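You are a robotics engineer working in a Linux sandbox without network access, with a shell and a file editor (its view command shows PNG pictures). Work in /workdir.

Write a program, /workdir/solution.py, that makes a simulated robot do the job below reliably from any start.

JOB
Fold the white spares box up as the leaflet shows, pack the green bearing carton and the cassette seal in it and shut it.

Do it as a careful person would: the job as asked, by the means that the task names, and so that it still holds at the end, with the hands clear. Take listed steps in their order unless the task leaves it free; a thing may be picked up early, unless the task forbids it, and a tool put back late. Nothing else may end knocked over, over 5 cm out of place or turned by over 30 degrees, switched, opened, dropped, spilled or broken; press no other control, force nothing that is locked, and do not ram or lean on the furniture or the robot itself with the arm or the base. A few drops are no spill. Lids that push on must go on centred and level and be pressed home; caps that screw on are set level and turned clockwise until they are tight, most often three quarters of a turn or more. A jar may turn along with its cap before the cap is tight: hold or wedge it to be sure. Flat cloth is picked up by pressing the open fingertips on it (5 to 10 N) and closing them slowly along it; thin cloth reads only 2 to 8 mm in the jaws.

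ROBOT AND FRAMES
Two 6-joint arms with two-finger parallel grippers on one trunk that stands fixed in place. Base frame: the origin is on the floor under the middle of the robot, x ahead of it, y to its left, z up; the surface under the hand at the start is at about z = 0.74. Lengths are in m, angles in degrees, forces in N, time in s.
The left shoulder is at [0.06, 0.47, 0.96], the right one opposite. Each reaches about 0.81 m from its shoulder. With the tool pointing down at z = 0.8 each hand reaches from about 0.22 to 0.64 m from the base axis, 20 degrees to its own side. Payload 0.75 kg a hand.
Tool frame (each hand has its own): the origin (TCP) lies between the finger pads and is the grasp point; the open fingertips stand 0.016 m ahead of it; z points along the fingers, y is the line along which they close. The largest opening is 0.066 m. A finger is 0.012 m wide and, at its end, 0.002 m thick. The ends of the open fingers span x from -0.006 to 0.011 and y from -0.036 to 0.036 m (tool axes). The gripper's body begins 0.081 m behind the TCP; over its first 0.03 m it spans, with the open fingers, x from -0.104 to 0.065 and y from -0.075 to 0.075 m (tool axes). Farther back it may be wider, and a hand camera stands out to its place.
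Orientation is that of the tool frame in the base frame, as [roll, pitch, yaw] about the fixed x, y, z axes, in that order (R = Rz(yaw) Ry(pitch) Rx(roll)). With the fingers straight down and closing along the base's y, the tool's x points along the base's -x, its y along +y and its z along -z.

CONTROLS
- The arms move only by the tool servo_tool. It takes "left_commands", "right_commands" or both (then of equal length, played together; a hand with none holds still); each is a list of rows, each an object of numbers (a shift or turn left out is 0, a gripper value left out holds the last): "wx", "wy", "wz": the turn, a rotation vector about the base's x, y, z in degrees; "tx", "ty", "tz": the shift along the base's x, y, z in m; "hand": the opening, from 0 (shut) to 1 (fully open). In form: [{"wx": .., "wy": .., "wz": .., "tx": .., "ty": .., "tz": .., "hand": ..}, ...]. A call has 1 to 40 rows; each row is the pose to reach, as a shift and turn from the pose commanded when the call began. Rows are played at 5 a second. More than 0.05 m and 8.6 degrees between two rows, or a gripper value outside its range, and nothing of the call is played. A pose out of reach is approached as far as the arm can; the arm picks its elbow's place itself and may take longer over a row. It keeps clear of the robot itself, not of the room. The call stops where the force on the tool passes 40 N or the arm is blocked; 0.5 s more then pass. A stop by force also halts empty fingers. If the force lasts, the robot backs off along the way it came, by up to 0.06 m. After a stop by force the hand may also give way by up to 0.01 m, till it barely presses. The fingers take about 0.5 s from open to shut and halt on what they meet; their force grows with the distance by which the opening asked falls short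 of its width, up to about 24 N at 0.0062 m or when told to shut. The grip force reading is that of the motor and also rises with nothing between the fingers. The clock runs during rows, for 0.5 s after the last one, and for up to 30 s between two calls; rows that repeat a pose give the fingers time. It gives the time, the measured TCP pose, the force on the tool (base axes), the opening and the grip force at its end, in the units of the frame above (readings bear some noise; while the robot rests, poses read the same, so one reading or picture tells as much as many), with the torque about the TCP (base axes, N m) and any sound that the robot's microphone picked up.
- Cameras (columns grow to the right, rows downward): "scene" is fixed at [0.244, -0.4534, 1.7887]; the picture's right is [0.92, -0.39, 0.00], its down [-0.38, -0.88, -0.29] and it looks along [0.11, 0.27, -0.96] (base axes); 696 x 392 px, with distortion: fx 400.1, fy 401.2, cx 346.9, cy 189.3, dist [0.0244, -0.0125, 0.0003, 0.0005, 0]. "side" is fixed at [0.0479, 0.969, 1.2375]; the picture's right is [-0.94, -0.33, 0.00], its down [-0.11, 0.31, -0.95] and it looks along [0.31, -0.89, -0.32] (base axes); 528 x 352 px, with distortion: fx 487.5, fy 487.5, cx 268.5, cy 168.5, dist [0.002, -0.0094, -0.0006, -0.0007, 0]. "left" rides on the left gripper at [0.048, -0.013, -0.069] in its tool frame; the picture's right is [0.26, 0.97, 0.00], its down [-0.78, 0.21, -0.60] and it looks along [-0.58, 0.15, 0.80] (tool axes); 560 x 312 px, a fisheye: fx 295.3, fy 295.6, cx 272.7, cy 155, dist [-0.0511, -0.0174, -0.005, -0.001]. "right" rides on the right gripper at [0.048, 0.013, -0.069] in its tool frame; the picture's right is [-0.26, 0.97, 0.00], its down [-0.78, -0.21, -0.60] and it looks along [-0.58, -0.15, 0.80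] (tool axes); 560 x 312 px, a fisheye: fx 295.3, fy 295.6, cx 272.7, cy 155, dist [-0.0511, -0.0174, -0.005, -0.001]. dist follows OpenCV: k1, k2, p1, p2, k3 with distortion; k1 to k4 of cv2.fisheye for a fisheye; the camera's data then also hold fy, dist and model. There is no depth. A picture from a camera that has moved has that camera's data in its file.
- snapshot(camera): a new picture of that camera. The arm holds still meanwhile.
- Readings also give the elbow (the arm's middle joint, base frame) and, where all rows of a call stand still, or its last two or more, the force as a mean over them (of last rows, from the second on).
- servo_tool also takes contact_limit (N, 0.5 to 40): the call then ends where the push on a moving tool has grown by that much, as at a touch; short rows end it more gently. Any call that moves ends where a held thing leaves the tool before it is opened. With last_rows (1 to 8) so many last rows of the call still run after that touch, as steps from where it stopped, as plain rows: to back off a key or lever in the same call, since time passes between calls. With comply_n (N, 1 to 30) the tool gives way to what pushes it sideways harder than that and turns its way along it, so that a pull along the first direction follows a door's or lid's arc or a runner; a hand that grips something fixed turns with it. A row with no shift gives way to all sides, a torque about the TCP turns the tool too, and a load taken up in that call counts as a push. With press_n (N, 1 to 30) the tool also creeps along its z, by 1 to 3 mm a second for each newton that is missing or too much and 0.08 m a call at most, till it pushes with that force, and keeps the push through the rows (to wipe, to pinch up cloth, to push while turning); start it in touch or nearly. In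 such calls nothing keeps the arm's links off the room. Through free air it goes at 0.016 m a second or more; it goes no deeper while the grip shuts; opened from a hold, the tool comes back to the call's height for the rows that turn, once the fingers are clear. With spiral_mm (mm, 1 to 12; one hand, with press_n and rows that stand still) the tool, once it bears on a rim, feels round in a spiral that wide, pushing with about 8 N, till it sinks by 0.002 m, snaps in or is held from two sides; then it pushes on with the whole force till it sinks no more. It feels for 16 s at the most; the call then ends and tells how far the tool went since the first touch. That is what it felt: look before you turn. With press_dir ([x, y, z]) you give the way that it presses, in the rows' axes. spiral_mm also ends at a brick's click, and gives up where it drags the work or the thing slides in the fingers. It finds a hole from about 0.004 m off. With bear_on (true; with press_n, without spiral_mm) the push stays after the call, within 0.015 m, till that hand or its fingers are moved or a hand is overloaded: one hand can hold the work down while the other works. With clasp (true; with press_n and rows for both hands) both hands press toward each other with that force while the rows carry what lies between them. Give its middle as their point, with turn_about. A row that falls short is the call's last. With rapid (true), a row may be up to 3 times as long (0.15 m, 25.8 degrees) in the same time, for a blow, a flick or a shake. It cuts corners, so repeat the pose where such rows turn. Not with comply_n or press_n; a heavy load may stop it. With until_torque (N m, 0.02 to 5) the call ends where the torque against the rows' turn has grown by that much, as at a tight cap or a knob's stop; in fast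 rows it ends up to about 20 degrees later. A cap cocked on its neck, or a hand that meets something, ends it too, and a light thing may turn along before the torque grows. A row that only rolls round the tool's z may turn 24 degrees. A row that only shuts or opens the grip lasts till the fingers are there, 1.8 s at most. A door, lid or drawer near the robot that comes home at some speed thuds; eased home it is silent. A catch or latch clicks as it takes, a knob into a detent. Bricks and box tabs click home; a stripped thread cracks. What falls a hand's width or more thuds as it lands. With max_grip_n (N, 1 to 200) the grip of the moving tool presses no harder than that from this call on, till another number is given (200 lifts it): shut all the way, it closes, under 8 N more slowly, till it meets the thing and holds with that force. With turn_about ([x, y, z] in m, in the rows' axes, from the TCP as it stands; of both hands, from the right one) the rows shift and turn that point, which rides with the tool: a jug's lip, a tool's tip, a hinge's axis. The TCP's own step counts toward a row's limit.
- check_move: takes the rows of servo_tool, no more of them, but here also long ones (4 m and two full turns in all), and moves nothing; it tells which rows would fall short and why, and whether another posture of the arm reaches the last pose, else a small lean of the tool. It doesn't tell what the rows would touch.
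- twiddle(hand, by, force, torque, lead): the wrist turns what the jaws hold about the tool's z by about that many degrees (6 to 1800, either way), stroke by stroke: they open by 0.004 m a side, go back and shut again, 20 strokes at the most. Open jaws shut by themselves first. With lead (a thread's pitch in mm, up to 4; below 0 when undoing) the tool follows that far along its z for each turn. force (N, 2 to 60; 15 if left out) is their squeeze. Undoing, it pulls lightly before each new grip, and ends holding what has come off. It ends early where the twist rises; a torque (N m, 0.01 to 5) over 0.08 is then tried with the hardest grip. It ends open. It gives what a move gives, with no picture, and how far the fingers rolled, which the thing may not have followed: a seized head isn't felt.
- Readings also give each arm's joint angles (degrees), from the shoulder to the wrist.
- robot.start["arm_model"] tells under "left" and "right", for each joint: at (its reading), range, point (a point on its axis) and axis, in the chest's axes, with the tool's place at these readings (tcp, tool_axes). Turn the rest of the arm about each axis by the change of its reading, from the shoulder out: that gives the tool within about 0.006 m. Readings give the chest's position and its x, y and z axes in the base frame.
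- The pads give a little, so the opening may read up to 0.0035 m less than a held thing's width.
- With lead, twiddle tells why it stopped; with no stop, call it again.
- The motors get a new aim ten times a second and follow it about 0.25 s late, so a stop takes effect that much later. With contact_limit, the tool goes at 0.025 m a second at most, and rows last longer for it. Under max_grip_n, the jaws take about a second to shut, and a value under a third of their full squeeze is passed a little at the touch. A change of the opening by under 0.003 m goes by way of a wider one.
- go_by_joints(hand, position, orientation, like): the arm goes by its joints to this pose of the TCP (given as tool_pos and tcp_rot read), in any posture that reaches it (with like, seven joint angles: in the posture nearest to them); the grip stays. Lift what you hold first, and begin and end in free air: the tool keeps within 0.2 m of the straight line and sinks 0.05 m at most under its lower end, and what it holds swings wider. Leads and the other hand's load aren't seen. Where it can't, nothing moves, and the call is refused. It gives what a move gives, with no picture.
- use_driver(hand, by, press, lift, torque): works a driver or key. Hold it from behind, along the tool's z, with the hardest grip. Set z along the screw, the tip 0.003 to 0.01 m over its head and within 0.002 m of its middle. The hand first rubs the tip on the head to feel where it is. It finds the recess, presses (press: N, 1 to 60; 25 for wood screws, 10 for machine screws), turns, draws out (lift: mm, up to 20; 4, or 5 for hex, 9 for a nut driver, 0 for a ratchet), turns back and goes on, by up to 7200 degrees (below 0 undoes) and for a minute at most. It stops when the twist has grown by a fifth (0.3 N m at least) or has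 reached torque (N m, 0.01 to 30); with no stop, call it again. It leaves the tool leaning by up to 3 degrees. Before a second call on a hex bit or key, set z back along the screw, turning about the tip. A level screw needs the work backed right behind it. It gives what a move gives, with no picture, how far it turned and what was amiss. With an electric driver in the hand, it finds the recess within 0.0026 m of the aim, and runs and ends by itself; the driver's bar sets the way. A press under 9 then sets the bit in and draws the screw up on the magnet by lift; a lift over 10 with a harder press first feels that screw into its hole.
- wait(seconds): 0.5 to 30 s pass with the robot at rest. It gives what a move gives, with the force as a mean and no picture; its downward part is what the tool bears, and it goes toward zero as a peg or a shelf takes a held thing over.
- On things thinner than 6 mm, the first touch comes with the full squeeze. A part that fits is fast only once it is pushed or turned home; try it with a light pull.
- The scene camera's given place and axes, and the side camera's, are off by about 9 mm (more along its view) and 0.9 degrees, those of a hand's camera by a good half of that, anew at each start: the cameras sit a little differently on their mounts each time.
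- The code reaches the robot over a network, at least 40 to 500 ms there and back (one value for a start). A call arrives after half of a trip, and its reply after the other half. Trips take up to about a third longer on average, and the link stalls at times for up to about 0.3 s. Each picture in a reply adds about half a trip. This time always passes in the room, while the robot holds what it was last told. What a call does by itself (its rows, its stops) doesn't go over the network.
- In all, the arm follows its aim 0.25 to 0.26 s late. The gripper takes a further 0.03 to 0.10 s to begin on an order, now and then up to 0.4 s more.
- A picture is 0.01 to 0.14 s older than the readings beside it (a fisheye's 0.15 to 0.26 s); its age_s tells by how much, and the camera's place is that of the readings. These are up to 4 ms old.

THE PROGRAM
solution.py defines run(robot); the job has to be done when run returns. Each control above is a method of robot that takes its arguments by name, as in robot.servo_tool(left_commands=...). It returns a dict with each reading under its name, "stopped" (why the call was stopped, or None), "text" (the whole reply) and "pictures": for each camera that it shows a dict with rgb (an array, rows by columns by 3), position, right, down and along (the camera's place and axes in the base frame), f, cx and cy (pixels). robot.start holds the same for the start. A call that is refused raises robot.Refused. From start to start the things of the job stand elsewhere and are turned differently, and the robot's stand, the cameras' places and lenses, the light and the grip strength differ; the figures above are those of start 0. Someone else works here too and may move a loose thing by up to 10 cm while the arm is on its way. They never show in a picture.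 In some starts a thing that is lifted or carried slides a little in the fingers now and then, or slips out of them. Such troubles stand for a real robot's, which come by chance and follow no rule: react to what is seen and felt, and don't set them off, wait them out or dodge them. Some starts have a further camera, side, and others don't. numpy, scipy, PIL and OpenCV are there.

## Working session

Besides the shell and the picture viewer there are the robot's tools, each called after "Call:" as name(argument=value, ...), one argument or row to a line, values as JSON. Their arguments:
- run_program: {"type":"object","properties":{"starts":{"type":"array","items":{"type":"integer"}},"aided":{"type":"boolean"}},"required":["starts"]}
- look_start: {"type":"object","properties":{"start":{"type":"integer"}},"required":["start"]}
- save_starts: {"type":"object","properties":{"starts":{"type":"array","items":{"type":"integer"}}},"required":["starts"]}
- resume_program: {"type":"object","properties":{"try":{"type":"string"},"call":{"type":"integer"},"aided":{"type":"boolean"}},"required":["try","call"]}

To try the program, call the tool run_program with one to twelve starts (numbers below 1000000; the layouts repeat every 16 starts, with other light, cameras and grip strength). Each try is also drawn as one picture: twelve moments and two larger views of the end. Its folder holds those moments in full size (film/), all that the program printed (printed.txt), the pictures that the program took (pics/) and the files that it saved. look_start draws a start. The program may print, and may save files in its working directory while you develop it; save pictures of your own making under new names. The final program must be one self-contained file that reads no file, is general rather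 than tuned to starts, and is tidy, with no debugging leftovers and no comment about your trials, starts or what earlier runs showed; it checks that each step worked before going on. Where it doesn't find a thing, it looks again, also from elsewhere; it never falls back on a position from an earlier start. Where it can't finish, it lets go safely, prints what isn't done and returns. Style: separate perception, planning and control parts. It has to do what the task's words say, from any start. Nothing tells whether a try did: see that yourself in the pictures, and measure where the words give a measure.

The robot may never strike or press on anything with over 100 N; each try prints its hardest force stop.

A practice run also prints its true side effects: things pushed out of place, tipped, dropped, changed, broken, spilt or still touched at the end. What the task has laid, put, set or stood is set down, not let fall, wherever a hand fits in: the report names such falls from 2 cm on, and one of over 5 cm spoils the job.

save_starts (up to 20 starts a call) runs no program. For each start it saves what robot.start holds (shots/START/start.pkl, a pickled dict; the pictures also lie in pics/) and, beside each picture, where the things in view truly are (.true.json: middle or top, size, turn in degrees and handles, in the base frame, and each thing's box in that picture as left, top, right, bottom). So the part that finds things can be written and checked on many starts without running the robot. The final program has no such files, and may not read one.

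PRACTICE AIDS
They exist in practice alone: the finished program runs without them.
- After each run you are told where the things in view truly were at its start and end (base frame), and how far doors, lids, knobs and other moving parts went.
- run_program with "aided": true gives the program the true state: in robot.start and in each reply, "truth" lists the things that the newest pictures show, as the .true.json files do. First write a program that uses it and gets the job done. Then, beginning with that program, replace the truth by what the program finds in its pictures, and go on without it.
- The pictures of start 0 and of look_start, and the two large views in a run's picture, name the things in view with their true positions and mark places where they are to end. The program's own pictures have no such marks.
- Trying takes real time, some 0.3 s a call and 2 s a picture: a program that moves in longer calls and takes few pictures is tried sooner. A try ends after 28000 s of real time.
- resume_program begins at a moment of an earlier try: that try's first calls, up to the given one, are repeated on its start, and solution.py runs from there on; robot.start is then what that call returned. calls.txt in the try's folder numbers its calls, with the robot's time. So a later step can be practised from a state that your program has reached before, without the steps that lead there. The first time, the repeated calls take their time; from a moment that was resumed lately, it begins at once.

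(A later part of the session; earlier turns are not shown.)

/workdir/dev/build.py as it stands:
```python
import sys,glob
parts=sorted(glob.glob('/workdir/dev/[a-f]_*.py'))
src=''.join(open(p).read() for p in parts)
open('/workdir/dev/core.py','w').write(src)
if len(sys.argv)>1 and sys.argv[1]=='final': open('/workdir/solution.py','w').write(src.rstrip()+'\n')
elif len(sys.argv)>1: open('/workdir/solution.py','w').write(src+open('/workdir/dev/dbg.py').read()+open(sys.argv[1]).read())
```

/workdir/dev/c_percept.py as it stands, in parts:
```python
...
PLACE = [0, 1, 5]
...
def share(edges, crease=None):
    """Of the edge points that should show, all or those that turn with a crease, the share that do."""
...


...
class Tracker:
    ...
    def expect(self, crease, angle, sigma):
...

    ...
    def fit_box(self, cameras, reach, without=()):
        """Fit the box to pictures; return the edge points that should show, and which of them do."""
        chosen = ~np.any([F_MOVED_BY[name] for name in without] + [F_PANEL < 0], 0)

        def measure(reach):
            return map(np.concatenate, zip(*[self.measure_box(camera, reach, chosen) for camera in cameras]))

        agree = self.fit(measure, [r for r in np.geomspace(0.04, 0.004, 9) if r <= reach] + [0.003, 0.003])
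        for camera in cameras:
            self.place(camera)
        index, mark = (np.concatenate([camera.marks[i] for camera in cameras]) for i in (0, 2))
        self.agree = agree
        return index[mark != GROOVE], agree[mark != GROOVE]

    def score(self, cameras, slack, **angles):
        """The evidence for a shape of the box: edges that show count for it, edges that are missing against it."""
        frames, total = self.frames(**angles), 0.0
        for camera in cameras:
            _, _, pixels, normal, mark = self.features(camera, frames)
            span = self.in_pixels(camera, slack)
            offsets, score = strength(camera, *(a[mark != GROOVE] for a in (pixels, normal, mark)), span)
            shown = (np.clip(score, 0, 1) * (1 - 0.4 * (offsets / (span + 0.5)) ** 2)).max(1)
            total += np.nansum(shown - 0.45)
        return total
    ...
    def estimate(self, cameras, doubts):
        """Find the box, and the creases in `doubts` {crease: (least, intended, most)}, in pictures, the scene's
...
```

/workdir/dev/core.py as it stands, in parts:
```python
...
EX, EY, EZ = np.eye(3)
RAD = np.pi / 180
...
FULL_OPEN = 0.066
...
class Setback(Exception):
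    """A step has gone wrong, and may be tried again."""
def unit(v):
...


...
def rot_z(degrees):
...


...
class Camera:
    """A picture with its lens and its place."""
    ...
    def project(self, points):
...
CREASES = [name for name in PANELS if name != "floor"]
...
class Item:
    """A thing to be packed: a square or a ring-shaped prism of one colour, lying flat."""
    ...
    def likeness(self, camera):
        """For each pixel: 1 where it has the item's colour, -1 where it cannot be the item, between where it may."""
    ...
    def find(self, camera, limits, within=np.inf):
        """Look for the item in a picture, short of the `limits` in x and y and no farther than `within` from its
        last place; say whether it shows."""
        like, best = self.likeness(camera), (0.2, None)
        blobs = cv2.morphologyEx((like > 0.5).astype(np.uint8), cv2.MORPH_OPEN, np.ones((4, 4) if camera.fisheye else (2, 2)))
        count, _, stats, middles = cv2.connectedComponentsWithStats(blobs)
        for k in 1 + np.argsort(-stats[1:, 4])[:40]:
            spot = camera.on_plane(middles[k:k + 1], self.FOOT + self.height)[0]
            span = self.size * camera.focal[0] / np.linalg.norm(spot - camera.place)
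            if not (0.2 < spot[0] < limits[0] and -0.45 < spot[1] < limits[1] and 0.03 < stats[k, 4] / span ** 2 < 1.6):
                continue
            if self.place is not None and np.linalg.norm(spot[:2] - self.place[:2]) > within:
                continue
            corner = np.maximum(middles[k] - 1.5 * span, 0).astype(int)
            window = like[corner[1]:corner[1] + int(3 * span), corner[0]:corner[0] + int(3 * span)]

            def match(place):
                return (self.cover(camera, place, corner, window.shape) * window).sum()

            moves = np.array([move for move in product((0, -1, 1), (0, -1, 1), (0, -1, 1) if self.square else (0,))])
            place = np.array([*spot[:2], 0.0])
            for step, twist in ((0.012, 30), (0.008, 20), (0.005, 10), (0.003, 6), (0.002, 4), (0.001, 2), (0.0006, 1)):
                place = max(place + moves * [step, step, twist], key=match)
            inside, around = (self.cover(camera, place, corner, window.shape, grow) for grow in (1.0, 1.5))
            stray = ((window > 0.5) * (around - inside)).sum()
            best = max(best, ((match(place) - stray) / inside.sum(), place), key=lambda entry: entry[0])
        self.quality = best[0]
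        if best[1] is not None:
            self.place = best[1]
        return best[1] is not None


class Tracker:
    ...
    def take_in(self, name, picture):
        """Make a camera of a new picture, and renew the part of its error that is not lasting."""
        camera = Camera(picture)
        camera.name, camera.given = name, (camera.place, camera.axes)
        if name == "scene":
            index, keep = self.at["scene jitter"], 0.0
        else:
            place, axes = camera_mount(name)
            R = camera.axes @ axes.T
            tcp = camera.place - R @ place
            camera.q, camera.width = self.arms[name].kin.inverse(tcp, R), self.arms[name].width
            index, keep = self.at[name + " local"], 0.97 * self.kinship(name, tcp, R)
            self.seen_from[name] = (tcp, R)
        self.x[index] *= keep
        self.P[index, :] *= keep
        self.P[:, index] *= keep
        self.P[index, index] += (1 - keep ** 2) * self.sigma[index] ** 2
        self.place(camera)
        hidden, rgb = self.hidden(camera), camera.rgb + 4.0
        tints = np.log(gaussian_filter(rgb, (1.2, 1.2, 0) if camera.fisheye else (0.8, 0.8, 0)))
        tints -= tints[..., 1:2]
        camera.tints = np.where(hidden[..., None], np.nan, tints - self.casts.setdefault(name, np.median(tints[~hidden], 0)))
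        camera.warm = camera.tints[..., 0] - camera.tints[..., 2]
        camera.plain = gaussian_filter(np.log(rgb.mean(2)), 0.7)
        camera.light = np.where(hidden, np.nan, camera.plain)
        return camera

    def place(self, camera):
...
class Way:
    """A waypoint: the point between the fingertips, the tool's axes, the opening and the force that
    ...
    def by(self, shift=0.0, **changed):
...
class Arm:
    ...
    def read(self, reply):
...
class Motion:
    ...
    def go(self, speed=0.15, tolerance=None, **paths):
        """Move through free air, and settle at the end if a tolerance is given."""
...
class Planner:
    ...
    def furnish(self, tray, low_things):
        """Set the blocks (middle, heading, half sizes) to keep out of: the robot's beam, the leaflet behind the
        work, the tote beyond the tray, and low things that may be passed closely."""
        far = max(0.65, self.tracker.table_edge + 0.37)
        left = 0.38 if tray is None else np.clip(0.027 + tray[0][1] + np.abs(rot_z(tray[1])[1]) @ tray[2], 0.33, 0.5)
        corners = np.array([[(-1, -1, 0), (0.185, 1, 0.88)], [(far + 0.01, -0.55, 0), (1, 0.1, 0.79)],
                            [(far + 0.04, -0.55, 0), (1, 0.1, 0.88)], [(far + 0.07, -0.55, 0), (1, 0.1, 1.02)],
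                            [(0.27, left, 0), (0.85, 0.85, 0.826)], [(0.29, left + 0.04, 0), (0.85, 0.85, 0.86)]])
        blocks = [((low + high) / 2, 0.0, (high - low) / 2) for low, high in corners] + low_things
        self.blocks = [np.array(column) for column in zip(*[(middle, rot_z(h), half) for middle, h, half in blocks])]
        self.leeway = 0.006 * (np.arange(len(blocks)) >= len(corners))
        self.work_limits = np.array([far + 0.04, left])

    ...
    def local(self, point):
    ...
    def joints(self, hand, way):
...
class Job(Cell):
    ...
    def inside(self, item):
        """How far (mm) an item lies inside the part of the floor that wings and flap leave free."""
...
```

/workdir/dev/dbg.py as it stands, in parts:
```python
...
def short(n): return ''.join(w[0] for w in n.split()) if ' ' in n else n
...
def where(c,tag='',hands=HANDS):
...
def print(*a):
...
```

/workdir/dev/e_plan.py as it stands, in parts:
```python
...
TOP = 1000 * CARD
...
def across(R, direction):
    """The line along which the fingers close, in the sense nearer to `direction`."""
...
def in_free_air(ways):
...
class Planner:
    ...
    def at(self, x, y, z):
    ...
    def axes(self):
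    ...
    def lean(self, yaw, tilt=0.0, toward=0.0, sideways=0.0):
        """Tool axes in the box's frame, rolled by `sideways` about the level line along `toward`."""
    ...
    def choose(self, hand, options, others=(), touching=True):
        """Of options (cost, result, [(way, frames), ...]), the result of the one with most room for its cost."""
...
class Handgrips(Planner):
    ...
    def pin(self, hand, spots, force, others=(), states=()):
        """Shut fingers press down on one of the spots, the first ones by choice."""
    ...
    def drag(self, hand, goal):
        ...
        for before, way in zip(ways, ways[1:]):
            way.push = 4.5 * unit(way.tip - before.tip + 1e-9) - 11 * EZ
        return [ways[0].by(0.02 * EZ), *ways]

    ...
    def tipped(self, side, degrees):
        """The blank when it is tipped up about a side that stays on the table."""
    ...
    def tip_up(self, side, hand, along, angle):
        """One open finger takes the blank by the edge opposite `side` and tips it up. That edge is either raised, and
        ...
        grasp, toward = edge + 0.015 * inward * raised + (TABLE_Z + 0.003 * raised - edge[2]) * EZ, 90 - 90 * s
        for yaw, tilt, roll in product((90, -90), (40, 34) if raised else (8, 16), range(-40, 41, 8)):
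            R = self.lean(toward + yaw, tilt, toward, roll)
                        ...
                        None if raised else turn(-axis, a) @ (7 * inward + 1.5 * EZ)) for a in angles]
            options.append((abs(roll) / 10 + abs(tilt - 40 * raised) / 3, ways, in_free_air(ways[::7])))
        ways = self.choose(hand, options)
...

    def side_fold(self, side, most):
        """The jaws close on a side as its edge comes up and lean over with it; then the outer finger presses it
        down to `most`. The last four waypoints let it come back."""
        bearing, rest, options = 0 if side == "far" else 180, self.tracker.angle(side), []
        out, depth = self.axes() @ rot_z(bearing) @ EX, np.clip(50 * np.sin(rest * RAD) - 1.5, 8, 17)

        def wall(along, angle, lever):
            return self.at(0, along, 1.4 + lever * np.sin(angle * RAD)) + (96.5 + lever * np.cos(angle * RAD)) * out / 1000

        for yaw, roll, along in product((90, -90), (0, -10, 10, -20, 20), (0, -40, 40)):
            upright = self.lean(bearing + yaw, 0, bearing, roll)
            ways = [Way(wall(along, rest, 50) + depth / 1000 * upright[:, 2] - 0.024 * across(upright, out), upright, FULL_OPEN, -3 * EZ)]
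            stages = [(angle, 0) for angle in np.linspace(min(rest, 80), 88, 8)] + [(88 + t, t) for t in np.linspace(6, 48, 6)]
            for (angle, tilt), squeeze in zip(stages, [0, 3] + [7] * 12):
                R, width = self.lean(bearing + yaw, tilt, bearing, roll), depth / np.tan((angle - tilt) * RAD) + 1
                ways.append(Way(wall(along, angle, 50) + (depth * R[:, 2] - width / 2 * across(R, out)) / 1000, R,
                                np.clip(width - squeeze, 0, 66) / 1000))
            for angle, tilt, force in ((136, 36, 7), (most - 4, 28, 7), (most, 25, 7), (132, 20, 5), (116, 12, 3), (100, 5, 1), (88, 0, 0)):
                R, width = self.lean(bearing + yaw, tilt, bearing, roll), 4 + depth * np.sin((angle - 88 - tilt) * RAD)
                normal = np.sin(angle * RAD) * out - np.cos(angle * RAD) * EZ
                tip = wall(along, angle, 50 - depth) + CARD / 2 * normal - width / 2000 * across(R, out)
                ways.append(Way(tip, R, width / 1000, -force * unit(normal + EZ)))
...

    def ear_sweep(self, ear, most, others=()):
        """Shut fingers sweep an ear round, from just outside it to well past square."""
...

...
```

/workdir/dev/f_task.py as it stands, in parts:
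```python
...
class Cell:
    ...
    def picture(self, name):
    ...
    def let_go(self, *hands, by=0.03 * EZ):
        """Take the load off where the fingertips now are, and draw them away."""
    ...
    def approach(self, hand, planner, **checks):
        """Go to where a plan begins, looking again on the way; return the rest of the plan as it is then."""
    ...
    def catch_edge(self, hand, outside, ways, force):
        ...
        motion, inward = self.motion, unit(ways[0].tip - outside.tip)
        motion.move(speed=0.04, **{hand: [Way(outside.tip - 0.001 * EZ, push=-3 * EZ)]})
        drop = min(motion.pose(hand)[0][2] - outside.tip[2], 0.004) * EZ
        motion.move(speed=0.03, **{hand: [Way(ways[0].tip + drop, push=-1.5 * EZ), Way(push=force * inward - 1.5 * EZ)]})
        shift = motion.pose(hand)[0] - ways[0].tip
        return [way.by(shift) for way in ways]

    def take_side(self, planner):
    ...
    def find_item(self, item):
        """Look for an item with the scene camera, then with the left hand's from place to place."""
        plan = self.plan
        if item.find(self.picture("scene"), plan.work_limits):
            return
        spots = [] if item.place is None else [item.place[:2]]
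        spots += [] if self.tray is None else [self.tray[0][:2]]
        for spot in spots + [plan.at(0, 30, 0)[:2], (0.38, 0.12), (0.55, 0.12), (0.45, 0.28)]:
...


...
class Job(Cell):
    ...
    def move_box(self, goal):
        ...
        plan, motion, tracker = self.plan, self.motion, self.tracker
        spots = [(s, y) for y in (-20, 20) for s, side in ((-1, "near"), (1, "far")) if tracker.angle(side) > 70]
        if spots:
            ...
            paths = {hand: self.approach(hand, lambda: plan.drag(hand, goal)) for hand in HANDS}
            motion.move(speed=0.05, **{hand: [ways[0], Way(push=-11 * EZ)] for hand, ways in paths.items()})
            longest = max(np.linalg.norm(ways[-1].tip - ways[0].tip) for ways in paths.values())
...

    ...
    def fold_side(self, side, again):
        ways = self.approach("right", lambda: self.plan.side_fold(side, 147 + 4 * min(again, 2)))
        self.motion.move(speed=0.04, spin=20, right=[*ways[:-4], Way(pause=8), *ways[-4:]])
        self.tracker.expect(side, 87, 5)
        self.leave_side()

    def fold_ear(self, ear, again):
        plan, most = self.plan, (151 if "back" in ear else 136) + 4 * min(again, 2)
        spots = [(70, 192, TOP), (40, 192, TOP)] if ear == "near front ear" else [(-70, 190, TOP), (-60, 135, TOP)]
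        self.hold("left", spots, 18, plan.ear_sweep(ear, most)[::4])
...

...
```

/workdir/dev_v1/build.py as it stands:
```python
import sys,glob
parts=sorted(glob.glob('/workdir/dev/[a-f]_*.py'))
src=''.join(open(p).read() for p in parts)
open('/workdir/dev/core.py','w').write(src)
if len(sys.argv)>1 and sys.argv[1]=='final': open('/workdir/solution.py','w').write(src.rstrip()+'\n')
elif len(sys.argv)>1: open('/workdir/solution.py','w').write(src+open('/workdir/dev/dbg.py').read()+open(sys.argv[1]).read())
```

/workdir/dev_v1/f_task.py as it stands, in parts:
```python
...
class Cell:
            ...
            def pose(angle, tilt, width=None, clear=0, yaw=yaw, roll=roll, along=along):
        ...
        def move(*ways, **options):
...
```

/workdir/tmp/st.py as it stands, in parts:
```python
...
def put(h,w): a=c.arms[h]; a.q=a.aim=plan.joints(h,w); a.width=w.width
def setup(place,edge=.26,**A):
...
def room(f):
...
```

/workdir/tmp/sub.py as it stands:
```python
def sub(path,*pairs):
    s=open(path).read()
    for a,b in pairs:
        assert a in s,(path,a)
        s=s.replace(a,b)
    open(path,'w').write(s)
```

Call:
resume_program(
  try="047_start2",
  call=103,
  aided=true,
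)

```text
start 2: the program ran to its end; ended at 345 s after 27 calls; force stops 0; side effects: none; picture: runs/050_start2/film.png
truly, at the start (base frame, m): white spares box middle [0.404, -0.057, 0.741], turned -151.0 degrees; green bearing carton middle [0.59, 0.235, 0.754], turned 68.0 degrees; white spares box inside top [0.404, -0.058, 0.743], turned -151.0 degrees; cassette seal middle [0.503, 0.275, 0.752], turned -115.0 degrees; white spares box right side middle [0.297, -0.116, 0.741], turned to 0.0 degrees (shut 90.0, open 0.0); white spares box right front ear middle [0.236, -0.004, 0.741], turned to -0.0 degrees (shut 90.0, open 0.0); white spares box front wall middle [0.342, 0.054, 0.741], turned to -0.0 degrees (shut 90.0, open 0.0); white spares box inner wall middle [0.315, 0.103, 0.741], turned to 0.0 degrees (shut 90.0, open 0.0); white spares box wall top middle [0.328, 0.079, 0.741], turned to -0.0 degrees (shut 90.0, open 0.0); blue order tray middle [0.547, 0.255, 0.746], turned 65.0 degrees; white spares box left front ear middle [0.448, 0.114, 0.741], turned to -0.0 degrees (shut 90.0, open 0.0); white spares box right back ear middle [0.359, -0.226, 0.741], turned to 0.0 degrees (shut 90.0, open 0.0); teal t-shirt middle [0.422, 0.553, 0.794], its own corners (two of the hem, then the upper outer ends) [[0.482, 0.559, 0.746], [0.471, 0.585, 0.745], [0.503, 0.553, 0.758], [0.461, 0.648, 0.783]], the middle of its top edge [0.403, 0.602, 0.848], 10% lying open; white spares box back wall middle [0.465, -0.168, 0.741], turned to -0.0 degrees (shut 90.0, open 0.0); white spares box left side middle [0.51, 0.002, 0.741], turned to 0.0 degrees (shut 90.0, open 0.0); grey laundry tote middle [0.53, 0.54, 0.782], turned -180.0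 degrees
truly, at the end (base frame, m): white spares box middle [0.422, -0.236, 0.742], turned 157.0 degrees; green bearing carton middle [0.59, 0.235, 0.754], turned 68.0 degrees; white spares box inside top [0.422, -0.237, 0.743], turned 157.0 degrees; cassette seal middle [0.503, 0.275, 0.752], turned -115.0 degrees; teal t-shirt middle [0.422, 0.553, 0.794], its own corners (two of the hem, then the upper outer ends) [[0.482, 0.559, 0.746], [0.471, 0.585, 0.745], [0.503, 0.553, 0.758], [0.461, 0.648, 0.783]], the middle of its top edge [0.403, 0.602, 0.848], 10% lying open; white spares box lid flap middle [0.279, -0.571, 0.742], turned to 0.1 degrees (shut 90.0, open 0.0); white spares box lid middle [0.325, -0.464, 0.741], turned to 0.1 degrees (shut 90.0, open 0.0); white spares box right lid wing middle [0.221, -0.423, 0.742], turned to 1.3 degrees (shut 90.0, open 0.0); white spares box left lid wing middle [0.426, -0.511, 0.742], turned to 1.3 degrees (shut 90.0, open 0.0); white spares box back wall middle [0.372, -0.352, 0.742], turned to -0.1 degrees (shut 90.0, open 0.0); white spares box right back ear middle [0.263, -0.305, 0.752], turned to 0.1 degrees (shut 90.0, open 0.0); white spares box left back ear middle [0.47, -0.393, 0.765], turned to -1.2 degrees (shut 90.0, open 0.0); grey laundry tote middle [0.53, 0.54, 0.782], turned -180.0 degrees; red t-shirt middle [0.64, 0.531, 0.796], its own corners (two of the hem, then the upper outer ends) [[0.701, 0.468, 0.745], [0.694, 0.516, 0.746], [0.643, 0.65, 0.745], [0.735, 0.531, 0.745]], the middle of its top edge [0.634, 0.599, 0.817], 12% lying open; white spares box right side middle [0.312, -0.189, 0.752], turned to 24.3 degrees (shut 90.0, open 0.0); white spares box left side middle [0.519, -0.277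, 0.765], turned to 69.1 degrees (shut 90.0, open 0.0)
truly, parts that move: white spares box right side turns from 90 (shut) to 0 (open) degrees: 0 at the start, 0 to 25.1 on the way, 24.3 at the end; white spares box right front ear turns from 90 (shut) to 0 (open) degrees: -0 at the start, -0 to 0.8 on the way, 0.5 at the end; white spares box front wall turns from 90 (shut) to 0 (open) degrees: -0 at the start, -0 to 0.8 on the way, 0 at the end; white spares box inner wall turns from 90 (shut) to 0 (open) degrees: 0 at the start, 0 to 0.1 on the way, 0 at the end; white spares box wall top turns from 90 (shut) to 0 (open) degrees: -0 at the start, -0.1 to -0 on the way, -0.1 at the end; white spares box left front ear turns from 90 (shut) to 0 (open) degrees: -0 at the start, -1.1 to 1 on the way, -1.1 at the end; white spares box right back ear turns from 90 (shut) to 0 (open) degrees: 0 at the start, 0 to 0.2 on the way, 0.1 at the end; white spares box back wall turns from 90 (shut) to 0 (open) degrees: -0 at the start, -0.4 to -0 on the way, -0.1 at the end
GIVEUP tries used
END call 130 t 345.1 {'front': 0, 'rim': 0, 'inner': 0, 'back': 0, 'lid': 0, 'flap': 0, 'far': 69, 'ffe': 0, 'fbe': 0, 'fw': 0, 'ne
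```

Call:
resume_program(
  try="047_start11",
  call=134,
  aided=true,
)

```text
start 11: the program ran to its end; ended at 434 s after 24 calls; force stops 0; side effects: none; picture: runs/051_start11/film.png
truly, at the start (base frame, m): white spares box middle [0.476, -0.253, 0.741], turned 171.0 degrees; green bearing carton middle [0.411, 0.088, 0.754], turned -12.0 degrees; white spares box inside top [0.475, -0.254, 0.743], turned 171.0 degrees; cassette seal middle [0.436, 0.18, 0.752], turned 165.0 degrees; white spares box back wall middle [0.455, -0.378, 0.741], turned to -0.0 degrees (shut 90.0, open 0.0); white spares box right side middle [0.356, -0.233, 0.741], turned to 0.0 degrees (shut 90.0, open 0.0); white spares box right back ear middle [0.335, -0.357, 0.741], turned to 0.0 degrees (shut 90.0, open 0.0); white spares box left side middle [0.596, -0.273, 0.741], turned to 0.0 degrees (shut 90.0, open 0.0); white spares box left back ear middle [0.575, -0.397, 0.741], turned to 0.0 degrees (shut 90.0, open 0.0); white spares box lid middle [0.435, -0.498, 0.741], turned to 0.0 degrees (shut 90.0, open 0.0); white spares box front wall middle [0.496, -0.128, 0.741], turned to -0.0 degrees (shut 90.0, open 0.0); blue order tray middle [0.423, 0.134, 0.746], turned -15.0 degrees; white spares box right lid wing middle [0.324, -0.483, 0.741], turned to 0.0 degrees (shut 90.0, open 0.0); white spares box right front ear middle [0.377, -0.107, 0.741], turned to -0.0 degrees (shut 90.0, open 0.0); white spares box wall top middle [0.501, -0.1, 0.741], turned to -0.0 degrees (shut 90.0, open 0.0); white spares box left lid wing middle [0.545, -0.519, 0.741], turned to 0.0 degrees (shut 90.0, open 0.0)
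truly, at the end (base frame, m): white spares box middle [0.444, -0.235, 0.742], turned 162.0 degrees; green bearing carton middle [0.411, 0.088, 0.754], turned -12.0 degrees; white spares box inside top [0.444, -0.237, 0.743], turned 162.0 degrees; cassette seal middle [0.436, 0.18, 0.752], turned 165.0 degrees; white spares box lid flap middle [0.33, -0.582, 0.742], turned to 0.0 degrees (shut 90.0, open 0.0); teal t-shirt middle [0.423, 0.452, 0.794], its own corners (two of the hem, then the upper outer ends) [[0.483, 0.459, 0.746], [0.472, 0.485, 0.745], [0.504, 0.453, 0.758], [0.461, 0.548, 0.783]], the middle of its top edge [0.403, 0.502, 0.848], 10% lying open; white spares box right lid wing middle [0.259, -0.439, 0.742], turned to 1.2 degrees (shut 90.0, open 0.0); white spares box lid middle [0.367, -0.471, 0.741], turned to 0.0 degrees (shut 90.0, open 0.0); white spares box right back ear middle [0.304, -0.322, 0.765], turned to -0.9 degrees (shut 90.0, open 0.0); white spares box left lid wing middle [0.472, -0.509, 0.742], turned to 1.3 degrees (shut 90.0, open 0.0); white spares box back wall middle [0.405, -0.356, 0.742], turned to -0.0 degrees (shut 90.0, open 0.0); white spares box left back ear middle [0.501, -0.387, 0.766], turned to -1.0 degrees (shut 90.0, open 0.0); grey laundry tote middle [0.53, 0.44, 0.782], turned 180.0 degrees; white spares box right side middle [0.344, -0.202, 0.765], turned to 69.3 degrees (shut 90.0, open 0.0); red t-shirt middle [0.64, 0.431, 0.796], its own corners (two of the hem, then the upper outer ends) [[0.701, 0.368, 0.745], [0.694, 0.415, 0.746], [0.643, 0.55, 0.745], [0.736, 0.431, 0.745]], the middle of its top edge [0.634, 0.498, 0.817], 12% lying open
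truly, parts that move: white spares box back wall turns from 90 (shut) to 0 (open) degrees: -0 at the start, -0.3 to -0 on the way, -0 at the end; white spares box right side turns from 90 (shut) to 0 (open) degrees: 0 at the start, 0 to 135.4 on the way, 69.3 at the end; white spares box right back ear turns from 90 (shut) to 0 (open) degrees: 0 at the start, -0.9 to 0.2 on the way, -0.9 at the end; white spares box left side turns from 90 (shut) to 0 (open) degrees: 0 at the start, 0 to 81 on the way, 79.9 at the end; white spares box left back ear turns from 90 (shut) to 0 (open) degrees: 0 at the start, -1 to 0 on the way, -1 at the end; white spares box lid turns from 90 (shut) to 0 (open) degrees: 0 at the start, -0.1 to 0.2 on the way, 0 at the end; white spares box front wall turns from 90 (shut) to 0 (open) degrees: -0 at the start, -0 to 0.4 on the way, 0.1 at the end; white spares box right lid wing turns from 90 (shut) to 0 (open) degrees: 0 at the start, 0 to 1.3 on the way, 1.2 at the end
GIVEUP tries used
END call 158 t None {'front': 0, 'rim': 0, 'inner': 0, 'back': 0, 'lid': 0, 'flap': 0, 'far': 83, 'ffe': 0, 'fbe': 0, 'fw': 0, 'ne
```

```bash
cd /workdir; for d in runs/050* runs/051*; do echo $d; sed -e 's/  */ /g' $d/log.txt | cut -c1-130 | grep -v "carton\|seal"; done
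```

```text
runs/050_start2
from /workdir/runs/047_start2/ck_2.pkl
== 2 raise the far side: call 103 t=281.00
 side_fold right room 12 tilt 0 to 90 br 90 tip [121. -0. 3.] joints:17(b0) table:29(b3) (0.0s)
 106 est s0.97/287 r1.00/66 box [ 429.5 -237.1 -22.3] err [6.5 4.9 0.7] 0.1s
 108 88 | r [97 -2 37] e[-0.2 -2.4 -1.5] F[11 4 -2] w6 far=68 near=25 [410 -238 743 -23 1]
 109 w0 | r [92 -2 37] e[-1.3 -1.9 -2.2] F[10 5 -3] w6 far=74 [409 -237 742 -22 0]
 110 w1 | r [87 -3 37] e[-1. -2.8 -0.8] F[8 4 0] w6 far=83 [409 -237 741 -22 0]
 111 w2 | r [82 -2 38] e[-0.6 -2.3 1.3] F[6 3 1] w6 far=92 [409 -237 741 -23 0]
 112 w3 | r [77 -2 37] e[-0.7 -1.8 3.4] F[1 1 4] w6 far=100 [410 -236 741 -23 0]
 113 w4 | r [69 2 31] e[-4. 2.5 0.5] F[-2 0 9] w3 far=123 [417 -234 741 -23 0]
 114 w5 | r [65 2 26] e[-4.4 2. -1.2] F[-1 3 8] w2 far=136 [419 -235 741 -23 0]
 115 w6 | r [53 1 17] e[-14.3 0.7 -9.6] F[1 0 0] w8 far=112 [388 -223 741 -22 0]
 116 w7 | r [48 2 14] e[-14.7 1.7 -8.6] F[ 0 1 -2] w10 far=101 [380 -218 741 -22 0]
 117 w8 | r [46 2 15] e[-14.4 2.4 -5.9] F[-4 -5 2] w11 far=96 [378 -216 741 -23 0]
 119 w9 | r [48 4 15] e[-13.1 3.6 -5.3] F[-3 -3 1] w11 [380 -213 742 -24 0]
 120 w10 | r [55 3 24] e[-13.1 2.9 -5. ] F[-1 -1 -5] w10 far=90 [386 -218 745 -23 2]
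 121 w11 | r [70 3 31] e[-8. 2.9 -4. ] F[-7 -4 1] w7 far=85 [399 -224 746 -22 2]
 122 w12 | r [87 1 36] e[-1.7 0.6 -2. ] F[-8 -5 2] w6 far=81 [412 -231 745 -22 2]
 123 w13 | r [98 -1 38] e[ 0.6 -1.3 -1. ] F[-7 -4 1] w4 [422 -236 745 -23 2]
 124 w0 | r [98 -1 38] e[ 0.7 -1.3 -0.9] F[-7 -2 2] w30 far=69 [422 -236 742 -23 0]
 127 est s0.97/318 box [ 428.5 -230.6 -22.8] err [6.5 5.4 0.2] far=60~1.6(0.92)T69 0.3s
 view right room 12 tilt 24 to 83 br -97 tip [124. -8. 184.] joints:45(b0) block2:125(b6) (0.0s)
 129 est s0.91/315 r0.98/126 box [ 428.9 -230.2 -22.8] err [6.9 5.8 0.2] far=69~0.8(0.79)T69 0.2s
GIVEUP tries used
END call 130 t 345.1 {'front': 0, 'rim': 0, 'inner': 0, 'back': 0, 'lid': 0, 'flap': 0, 'far': 69, 'ffe': 0, 'fbe': 0, 'fw': 0, 'n
runs/051_start11
from /workdir/runs/047_start11/ck_3.pkl
== 3 raise the near side: call 134 t=387.00
 side_fold right room 12 tilt 0 to -90 br -90 tip [-119. 0. 3.] joints:14(b0) table:29(b8) (0.0s)
 137 est s0.98/224 r0.90/60 box [ 434.4 -236.6 -17.4] err [-3.6 2.4 0.6] 0.1s
 139 88 | r [-99 0 32] e[-1.5 -0.3 -2.3] F[-6 -6 2] w6 far=80 near=72 [446 -240 742 -17 0]
 140 w0 | r [-94 -1 32] e[ 0.3 -0.7 -2.4] F[-6 -5 2] w6 near=78 [448 -241 742 -17 0]
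 141 w1 | r [-88 0 33] e[ 1. -0.4 -1.1] F[-6 -4 7] w6 near=88 [448 -240 741 -17 0]
 142 w2 | r [-79 0 32] e[ 6.1 -0.3 -0.3] F[-4 -2 7] w3 near=105 [447 -240 741 -17 0]
 143 w3 | r [-74 -1 30] e[ 6.5 -0.6 -0.5] F[-3 -3 7] w2 near=117 [446 -240 741 -17 0]
 144 w4 | r [-69 -1 27] e[ 6.9 -0.9 -0.7] F[-4 -3 6] w2 near=127 [446 -240 741 -17 0]
 145 w5 | r [-67 -1 24] e[ 6. -1.3 -0.3] F[-6 -2 8] w2 near=135 [445 -241 741 -17 0]
 146 w6 | r [-56 -12 13] e[ 14.3 -11.8 -10.1] F[ 8 6 -2] w8 near=112 [471 -257 741 -18 0]
 147 w7 | r [-52 -13 10] e[ 13.9 -13. -9.2] F[ 8 5 -4] w15 near=95 [480 -261 742 -18 0]
 148 w8 | r [-51 -12 9] e[ 12.3 -11.6 -8.2] F[ 8 4 -4] w12 [481 -261 741 -18 0]
 150 w9 | r [-51 -12 10] e[ 12.5 -11.8 -7.6] F[3 2 0] w16 near=91 [484 -260 742 -17 0]
 151 w10 | r [-59 -9 18] e[11.4 -9.2 -7.1] F[ 8 5 -5] w10 [475 -254 746 -17 2]
 152 w11 | r [-71 -6 26] e[ 7.7 -5.6 -4.3] F[ 8 6 -4] w8 near=84 [463 -247 749 -17 4]
 153 w12 | r [-86 -2 31] e[ 2.9 -2.1 -2.5] F[ 7 6 -4] w5 near=81 [450 -239 749 -17 4]
 154 w13 | r [-97 0 33] e[ 0. -0.4 -1.4] F[ 3 3 -4] w5 near=84 [441 -234 742 -18 0]
 155 w0 | r [-97 0 33] e[-0.2 -0.4 -1.3] F[ 6 4 -6] w30 near=69 [444 -235 742 -18 0]
 158 est s0.98/243 box [ 440.4 -233.2 -17.9] err [-3.6 1.8 0.1] near=69~0.8(0.97)T69 0.3s
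GIVEUP tries used
END call 158 t None {'front': 0, 'rim': 0, 'inner': 0, 'back': 0, 'lid': 0, 'flap': 0, 'far': 83, 'ffe': 0, 'fbe': 0, 'fw': 0, 'ne
```

```bash
cd /workdir; cat tmp/st.py; python - <<'E'
import sys; sys.path.insert(0,'tmp')
from sub import sub
s=open('dev/e_plan.py').read()
a=s.index('    def side_fold'); b=s.index('    def ear_sweep')
new='''    def side_fold(self, side, most):
        """The jaws close on a side as its edge comes up, and then lean over with it until it is folded to `most`."""
        bearing, rest, options = 0 if side == "far" else 180, self.tracker.angle(side), []
        out, depth = self.axes() @ rot_z(bearing) @ EX, np.clip(50 * np.sin(rest * RAD) - 1.5, 8, 20)

        def edge(along, angle):
            return self.at(0, along, 1.4 + 50 * np.sin(angle * RAD)) + (96.5 + 50 * np.cos(angle * RAD)) * out / 1000

        stages = [(angle, 0) for angle in np.linspace(min(rest, 80), 88, 8)] + [(a, a - 88) for a in np.linspace(94, most, 7)]
        for yaw, roll, along in product((90, -90), range(-30, 31, 10), (0, -40, 40)):
            upright = self.lean(bearing + yaw, 0, bearing, roll)
            ways = [Way(edge(along, rest) + depth / 1000 * upright[:, 2] - 0.024 * across(upright, out), upright, FULL_OPEN, -3 * EZ)]
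            for (angle, tilt), squeeze in zip(stages, [0, 3] + [7] * 13):
                R, width = self.lean(bearing + yaw, tilt, bearing, roll), depth / np.tan((angle - tilt) * RAD) + 1
                ways.append(Way(edge(along, angle) + (depth * R[:, 2] - width / 2 * across(R, out)) / 1000, R,
                                np.clip(width - squeeze, 0, 66) / 1000))
            options.append((abs(roll) / 3 + abs(along) / 40, ways, in_free_air(ways[i] for i in (0, 8, 10, 12, 14, 15))))
        ways = self.choose("right", options)
        return [ways[0].by((0.03 + depth / 1000) * EZ, push=None), ways[0].by(push=None), *ways]

'''
open('dev/e_plan.py','w').write(s[:a]+new+s[b:])
E
python dev/build.py
```

```text
import sys; sys.path.insert(0,'/workdir/dev')
from core import *
import pickle
st=pickle.load(open('/workdir/shots/11/start.pkl','rb'))
class R: start=st
c=Job(R); tr,plan=c.tracker,c.plan
def put(h,w): a=c.arms[h]; a.q=a.aim=plan.joints(h,w); a.width=w.width
def setup(place,edge=.26,**A):
    tr.reset(); tr.x[PLACE]=place; tr.table_edge=edge; plan.furnish(None,[])
    for k in CREASES: tr.expect(k,A.get(k.replace(' ','_'),{'far':88,'near':88,'front':90,'rim':80,'inner':99}.get(k,86 if 'ear' in k[-3:] and k!='near' else 0)),1)
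    for h in HANDS: put(h,plan.park(h))
def room(f):
    try: r=f(); return round(plan.least_room),r
    except Setback: return round(plan.least_room),None
def held(f):
    a,w=room(f)
    if w is None: return a,
    b,p=room(lambda:plan.pin('left',[(-10,30,TOP),(-30,40,TOP),(-40,55,TOP)],16,w[::-3],[tr.frames(),tr.frames(back=91,lid=30)]))
    if p is None: return a,b
    put('left',p[1]); d,_=room(f); put('left',plan.park('left')); return a,b,d
```

```bash
cd /workdir; cat > tmp/s2.py <<'E'
from st import *
def desc(w):
    R=plan.axes().T@w[2].R; return f'roll{np.degrees(np.arcsin(R[1,2])):.0f} y{plan.local(w[2].tip)[1]:.0f} q{plan.joints("right",w[-1]).round().astype(int)}'
for place in ((.43,-.235,-18),(.46,-.22,-18),(.41,-.24,0),(.44,-.225,0)):
  for side in ('far','near'):
    s=f'{place} {side}'
    for most in (138,144,150):
        setup(place,far=18 if side=='far' else 85,near=22,front=0,rim=0,inner=0,far_front_ear=0,far_back_ear=0,near_front_ear=0,near_back_ear=0)
        r,w=room(lambda:plan.side_fold(side,most)); s+=f' | {most}: {r} '+(desc(w) if w else '')
    print(s)
E
cd tmp; python s2.py
```

```text
(0.43, -0.235, -18) far | 138: 12 roll0 y-0 q[ 43  49 100 -89  42  48] | 144: 12 roll0 y-0 q[ 46  52 101 -96  48  57] | 150: -1 roll0 y-0 q[  47   55  101 -100   55   63]
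(0.43, -0.235, -18) near | 138: 12 roll-0 y-0 q[ 24  64  67  31  91 121] | 144: 12 roll-0 y-40 q[ 19  64  70  30  94 116] | 150: -3 roll-0 y-0 q[ 22  73  56  36 103 121]
(0.46, -0.22, -18) far | 138: 12 roll0 y-40 q[ 39  49 101 -93  40  48] | 144: 12 roll0 y-40 q[  41   51  102 -100   46   58] | 150: -1 roll0 y0 q[ 46  58  94 -98  53  57]
(0.46, -0.22, -18) near | 138: 12 roll-0 y-40 q[ 21  65  64  29  93 119] | 144: 7 roll-0 y-40 q[ 20  70  59  31 100 119] | 150: -3 roll-0 y-40 q[ 19  75  53  34 106 120]
(0.41, -0.24, 0) far | 138: 12 roll0 y0 q[  42   45  110 -115   35   60] | 144: 12 roll0 y40 q[  49   50  105 -113   43   62] | 150: -1 roll0 y0 q[  46   52  113 -126   52   76]
(0.41, -0.24, 0) near | 138: 12 roll-0 y0 q[ 27  63  68  21  95 110] | 144: 11 roll-0 y-40 q[ 22  66  68  19 100 106] | 150: -3 roll-0 y0 q[ 26  73  56  24 109 111]
(0.44, -0.225, 0) far | 138: 10 roll0 y0 q[  41   48  102 -111   32   53] | 144: 10 roll0 y0 q[  42   50  104 -120   40   64] | 150: -1 roll0 y0 q[  44   54  105 -125   48   71]
(0.44, -0.225, 0) near | 138: 11 roll-0 y-40 q[ 23  66  62  18  99 109] | 144: 6 roll-0 y-40 q[ 23  71  56  20 106 109] | 150: -3 roll-0 y-40 q[ 22  76  49  21 113 110]
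```

```bash
cd /workdir; cat > tmp/es.py <<'E'
"""load(es file) -> tracker, cameras, doubts, true angles, true box"""
import sys,types,pickle,os,glob,numpy as np
mod=types.ModuleType('solx'); sys.modules['solx']=mod; G=mod.__dict__
exec(compile(open('/workdir/dev/core.py').read()+open('/workdir/dev/dbg.py').read(),'solution.py','exec'),G)
globals().update({k:v for k,v in G.items() if k[0]!='_' and k!='print'})
def load(path):
    tr,light,doubts,A,b=G['_U'](open(path,'rb')).load(); cams=[]
    for d in light:
        c=Camera.__new__(Camera); c.__dict__.update(d); hid=np.unpackbits(d['hid'])[:c.rgb[...,0].size].reshape(c.rgb.shape[:2])>0
        tr.look_at(c,hid); cams.append(c)
    return tr,cams,doubts,A,b
E
python - <<'E'
import sys; sys.path.insert(0,'tmp')
from sub import sub
sub('dev/c_percept.py',("""        self.place(camera)
        hidden, rgb = self.hidden(camera), camera.rgb + 4.0
""","""        self.place(camera)
        self.look_at(camera, self.hidden(camera))
        return camera

    def look_at(self, camera, hidden):
        \"\"\"Work out a picture's brightness and tints, free of its camera's colour cast; NaN where it is hidden.\"\"\"
        rgb = camera.rgb + 4.0
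"""),("self.casts.setdefault(name, np","self.casts.setdefault(camera.name, np"),
("""        camera.light = np.where(hidden, np.nan, camera.plain)
        return camera
""","""        camera.light = np.where(hidden, np.nan, camera.plain)
"""))
E
python dev/build.py; cat > tmp/t3.py <<'E'
from es import *
ims=[]
for f,p in (('047_start4/es_017',(.409,.296)),('047_start11/es_017',(.436,.18)),('047_start2/es_017',(.503,.275)),('047_start13/es_017',(.518,.168))):
    tr,cams,*_=load(f'/workdir/runs/{f}.pkl'); c=cams[0]; it=Item('cassette seal',.053,.016,False)
    u,v=c.project(np.array([*p,.75])).astype(int); sl=np.s_[v-35:v+35,u-45:u+45]
    a=cv2.resize(c.rgb[sl][...,::-1],None,fx=4,fy=4,interpolation=cv2.INTER_NEAREST); l=((it.likeness(c)[sl]+1)*127).astype(np.uint8)
    ims.append(np.vstack([a,cv2.cvtColor(cv2.resize(l,None,fx=4,fy=4,interpolation=cv2.INTER_NEAREST),cv2.COLOR_GRAY2BGR)]))
cv2.imwrite('v.png',np.hstack(ims))
E
cd tmp; python t3.py
```

```text
(no output)
```

View /workdir/tmp/v.png

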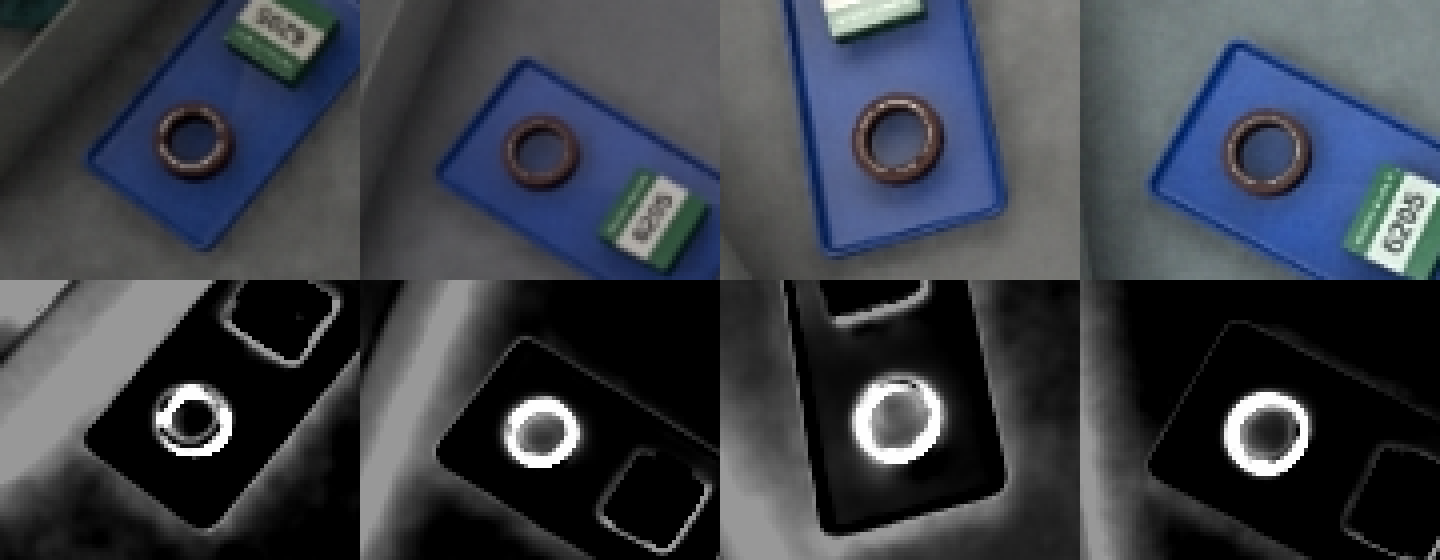

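```bash
cd /workdir; python - <<'E'
import sys; sys.path.insert(0,'tmp')
from sub import sub
sub('dev/c_percept.py',("""        \"\"\"Look for the item in a picture, short of the `limits` in x and y and no farther than `within` from its
        last place; say whether it shows.\"\"\"
        like, best = self.likeness(camera), (0.2, None)""","""        \"\"\"Look for the item in a picture, between the corners `limits` and no farther than `within` from its last
        place; say whether it shows.\"\"\"
        like, best = self.likeness(camera), (0.4, None)"""),
("if not (0.2 < spot[0] < limits[0] and -0.45 < spot[1] < limits[1] and 0.03 < stats[k, 4] / span ** 2 < 1.6):",
 "if not ((limits[0] < spot[:2]) & (spot[:2] < limits[1])).all() or not 0.03 < stats[k, 4] / span ** 2 < 1.6:"),
("""            best = max(best, ((match(place) - stray) / inside.sum(), place), key=lambda entry: entry[0])
""","""            shown = (cv2.dilate(window, np.ones((3, 3))) * inside).sum()
            best = max(best, ((shown - stray) / inside.sum(), place), key=lambda entry: entry[0])
"""))
sub('dev/e_plan.py',("self.work_limits = np.array([far + 0.04, left])","self.work_limits = np.array([(self.tracker.table_edge + 0.01, -0.45), (far + 0.04, left + 0.03)])"))
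E
python dev/build.py; cat > tmp/t3.py <<'E'
from es import *
import re
src=open('/workdir/dev/core.py').read()
P={4:((.505,.299),(.409,.296)),11:((.411,.088),(.436,.18)),2:((.59,.235),(.503,.275)),13:((.456,.095),(.518,.168))}
for n,ps in P.items():
    out={0:[],1:[]}; fal={0:[],1:[]}
    for f in sorted(glob.glob(f'/workdir/runs/047_start{n}/es_*.pkl'))[::4]:
        tr,cams,*_=load(f); lim=np.array([(tr.table_edge+.01,-.45),(.7,.41)])
        for c in cams:
          for i,it in enumerate((Item('c',.056,.02,True),Item('s',.053,.016,False))):
            if it.find(c,lim):
                (out if np.linalg.norm(it.place[:2]-ps[i])<.02 else fal)[i].append(f'{c.name[0]}{it.quality:.2f}')
            elif c.name=='scene': out[i].append('-')
    print(n); [print('  ',' '.join(out[i]),'FALSE',fal[i]) for i in (0,1)]
E
cd tmp; python t3.py
```

```text
4
   s0.69 s0.69 s0.70 s0.69 s0.69 s0.69 s0.69 s0.69 s0.70 s0.70 s0.69 s0.69 s0.69 s0.69 FALSE []
   s0.65 s0.61 s0.61 s0.60 s0.64 s0.65 s0.63 s0.65 s0.58 s0.59 s0.64 s0.64 - s0.57 FALSE []
11
   s0.70 - s0.71 s0.71 s0.71 s0.71 s0.71 s0.71 s0.71 - s0.71 s0.71 r0.60 s0.71 - FALSE []
   s0.73 s0.74 s0.75 s0.76 s0.75 s0.76 s0.75 s0.76 s0.75 s0.75 s0.73 s0.76 r0.70 s0.76 s0.49 FALSE []
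2
   s0.48 s0.49 s0.49 s0.48 s0.49 s0.49 s0.50 s0.48 FALSE []
   s0.79 s0.79 s0.81 s0.79 s0.79 s0.79 s0.80 s0.79 FALSE []
13
   s0.71 - s0.70 s0.70 s0.70 - s0.70 s0.70 s0.70 s0.70 FALSE []
   s0.78 s0.79 s0.79 s0.80 s0.78 s0.80 s0.79 s0.79 s0.79 s0.77 FALSE []
```

```bash
cd /workdir; python - <<'E'
import sys; sys.path.insert(0,'tmp')
from sub import sub
sub('dev/c_percept.py',("(0.4, None)","(0.35, None)"),
("""        for camera in cameras:
            self.place(camera)
        return best[3]
""","""        for camera in cameras:
            self.place(camera)
        return self.recheck(cameras, best[3])

    def recheck(self, cameras, edges):
        \"\"\"Where a folded crease fits badly, see whether another angle fits much better.\"\"\"
        for name in CREASES:
            if self.angle(name) > 8 and share(edges, name) < 0.65:
                angles = self.angle(name) + np.arange(-21, 22, 3)
                scores = [self.score(cameras, 0.003, **{name: angle}) for angle in angles]
                if max(scores) > scores[7] + 6:
                    self.expect(name, angles[np.argmax(scores)], 3)
                    edges = self.fit_box(cameras, 0.006)
        return edges
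"""))
sub('dev/f_task.py',("""        ways = self.approach("right", lambda: self.plan.side_fold(side, 147 + 4 * min(again, 2)))
        self.motion.move(speed=0.04, spin=20, right=[*ways[:-4], Way(pause=8), *ways[-4:]])
""","""        ways = self.approach("right", lambda: self.plan.side_fold(side, 144 + min(2 * again, 3)))
        self.motion.move(speed=0.04, spin=20, right=[*ways, Way(pause=12 + 6 * again), *ways[-2:-9:-1]])
"""),
("""        motion.move(speed=0.04, **{hand: [Way(outside.tip - 0.001 * EZ, push=-3 * EZ)]})
        drop = min(motion.pose(hand)[0][2] - outside.tip[2], 0.004) * EZ
        motion.move(speed=0.03, **{hand: [Way(ways[0].tip + drop, push=-1.5 * EZ), Way(push=force * inward - 1.5 * EZ)]})
        shift = motion.pose(hand)[0] - ways[0].tip
        return [way.by(shift) for way in ways]
""","""        for down in (3.5, 5, 6.5):
            motion.move(speed=0.04, **{hand: [Way(outside.tip - 0.001 * EZ, push=-down * EZ)]})
            drop = min(motion.pose(hand)[0][2] - outside.tip[2], 0.004) * EZ
            motion.move(speed=0.02, **{hand: [Way(ways[0].tip + drop, push=down * (0.6 * inward - EZ)),
                                              Way(push=force * inward - down * EZ)]})
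            shift = motion.pose(hand)[0] - ways[0].tip
            if shift @ inward < 0.01:
                return [way.by(shift) for way in ways]
            self.let_go(hand, by=0.015 * EZ)
            motion.go(tolerance=0.002, **{hand: [outside.by(0.02 * EZ)]})
        raise Setback("the fingertip slides over the edge")
"""),
("""spots = [(70, 192, TOP), (40, 192, TOP)] if ear == "near front ear" else [(-70, 190, TOP), (-60, 135, TOP)]""",
"""spots = [(*spot, TOP) for spot in {"far front ear": [(-70, 190), (-60, 135)],
                                           "near front ear": [(70, 192), (40, 192)]}.get(ear, [(0, 122), (0, 140), (0, 185)])]"""),
("if tracker.angle(side) > 70]","if tracker.angle(side) > 60]"),("Way(push=-11 * EZ)","Way(push=-8 * EZ)"),
("""        \"\"\"Look for an item with the scene camera, then with the left hand's from place to place.\"\"\"
        plan = self.plan
        if item.find(self.picture("scene"), plan.work_limits):
            return
        spots = [] if item.place is None else [item.place[:2]]
""","""        \"\"\"Look for an item with the left hand's camera: where it was last seen, then from place to place.\"\"\"
        plan = self.plan
        spots = [] if item.place is None else [item.place[:2]]
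"""))
sub('dev/e_plan.py',("4.5 * unit(way.tip - before.tip + 1e-9) - 11 * EZ","3.5 * unit(way.tip - before.tip + 1e-9) - 8 * EZ"),
("(40, 34) if raised else (8, 16), range","(40, 34) if raised else (8, 14, 20), range"),("abs(tilt - 40 * raised) / 3","(40 - tilt) / 3"))
E
python dev/build.py; cat > tmp/t4.py <<'E'
from es import *
def show(f,verbose=True):
    tr,cams,doubts,A,b=load(f); t=time.time(); e=tr.estimate(cams,doubts)
    bad={short(k):(round(tr.angle(k)),A[k]) for k in A if abs(tr.angle(k)-A[k])>4}
    print(f[-24:],len(cams),f'{share(e):.2f}',((tr.x[PLACE]-b[[0,1,3]])*[1e3,1e3,1]).round(1) if b is not None else '',bad,f'{time.time()-t:.1f}'); return tr,cams
if __name__=='__main__':
    for a in sys.argv[1:]:
        for f in sorted(glob.glob(f'/workdir/runs/{a}.pkl')): show(f)
E
cd tmp; python t4.py '047_start11/es_2[2789]*' '047_start11/es_3*' '047_start2/es_1[14]*'; cat > s3.py <<'E'
from st import *
for place in ((.43,-.235,-18),(.46,-.22,-18),(.40,-.235,-18),(.40,-.25,-25),(.44,-.235,-25)):
    setup(place,far=0,near=0,front=0,rim=0,inner=0,far_front_ear=0,far_back_ear=0,near_front_ear=0,near_back_ear=0)
    a,p=room(lambda:plan.pin('left',[(-111,85,TOP),(-111,65,TOP)],19,states=[plan.tipped('near',0),plan.tipped('near',42)]))
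    put('left',p[1]); r,w=room(lambda:plan.tip_up('near','right',65,42)); R=plan.axes().T@w[2].R
    print(place,a,r,'tilt',np.degrees(np.arcsin(-R[0,2])).round(),'roll',np.degrees(np.arcsin(R[1,2])).round(),plan.joints('right',w[2]).round())
E
python s3.py
```

```text
s/047_start11/es_222.pkl 1 0.82 [-4.5  2.6  0.9] {} 0.5
s/047_start11/es_224.pkl 2 0.85 [-4.   3.   0.7] {} 0.2
s/047_start11/es_228.pkl 2 0.97 [-3.1  3.1  0.6] {} 0.4
s/047_start11/es_270.pkl 2 0.86 [-3.   3.   0.6] {} 0.2
s/047_start11/es_277.pkl 1 0.97 [-3.7  2.5  0.9] {} 0.4
s/047_start11/es_279.pkl 2 0.95 [-4.   2.5  0.9] {} 0.7
s/047_start11/es_282.pkl 2 0.94 [-4.   2.3  0.9] {} 1.1
s/047_start11/es_286.pkl 2 0.95 [-3.8  2.3  0.9] {'nfe': (88, 83.4)} 0.3
s/047_start11/es_291.pkl 2 0.93 [-4.   2.6  0.7] {'nfe': (88, 83.4)} 0.4
s/047_start11/es_304.pkl 1 0.89 [-2.9  2.5  0.8] {} 0.7
s/047_start11/es_306.pkl 2 0.88 [-3.1  2.6  0.8] {} 1.4
ns/047_start2/es_114.pkl 1 0.97 [6.6 4.8 0.4] {'far': (57, 66.6)} 0.4
ns/047_start2/es_116.pkl 2 0.91 [6.9 5.2 0.4] {} 0.2
ns/047_start2/es_143.pkl 1 0.92 [7.4 5.5 0.9] {'far': (61, 70.4)} 0.4
ns/047_start2/es_145.pkl 2 0.93 [7.7 5.8 0.9] {} 0.1
ns/047_start2/es_149.pkl 2 0.95 [7.2 5.8 1. ] {'far': (60, 70.4)} 0.3
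(0.43, -0.235, -18) 8 12 tilt 14.0 roll 31.0 [15. 65. 57. 41. 60. 97.]
(0.46, -0.22, -18) 8 7 tilt 8.0 roll 24.0 [ 19.  70.  45.  28.  60. -67.]
(0.4, -0.235, -18) 10 12 tilt 20.0 roll 22.0 [ 17.  65.  55.  33.  68. 105.]
(0.4, -0.25, -25) 8 12 tilt 20.0 roll 15.0 [ 16.  64.  56.  27.  68. 116.]
(0.44, -0.235, -25) 9 11 tilt 14.0 roll 23.0 [ 15.  66.  54.  32.  60. 112.]
```

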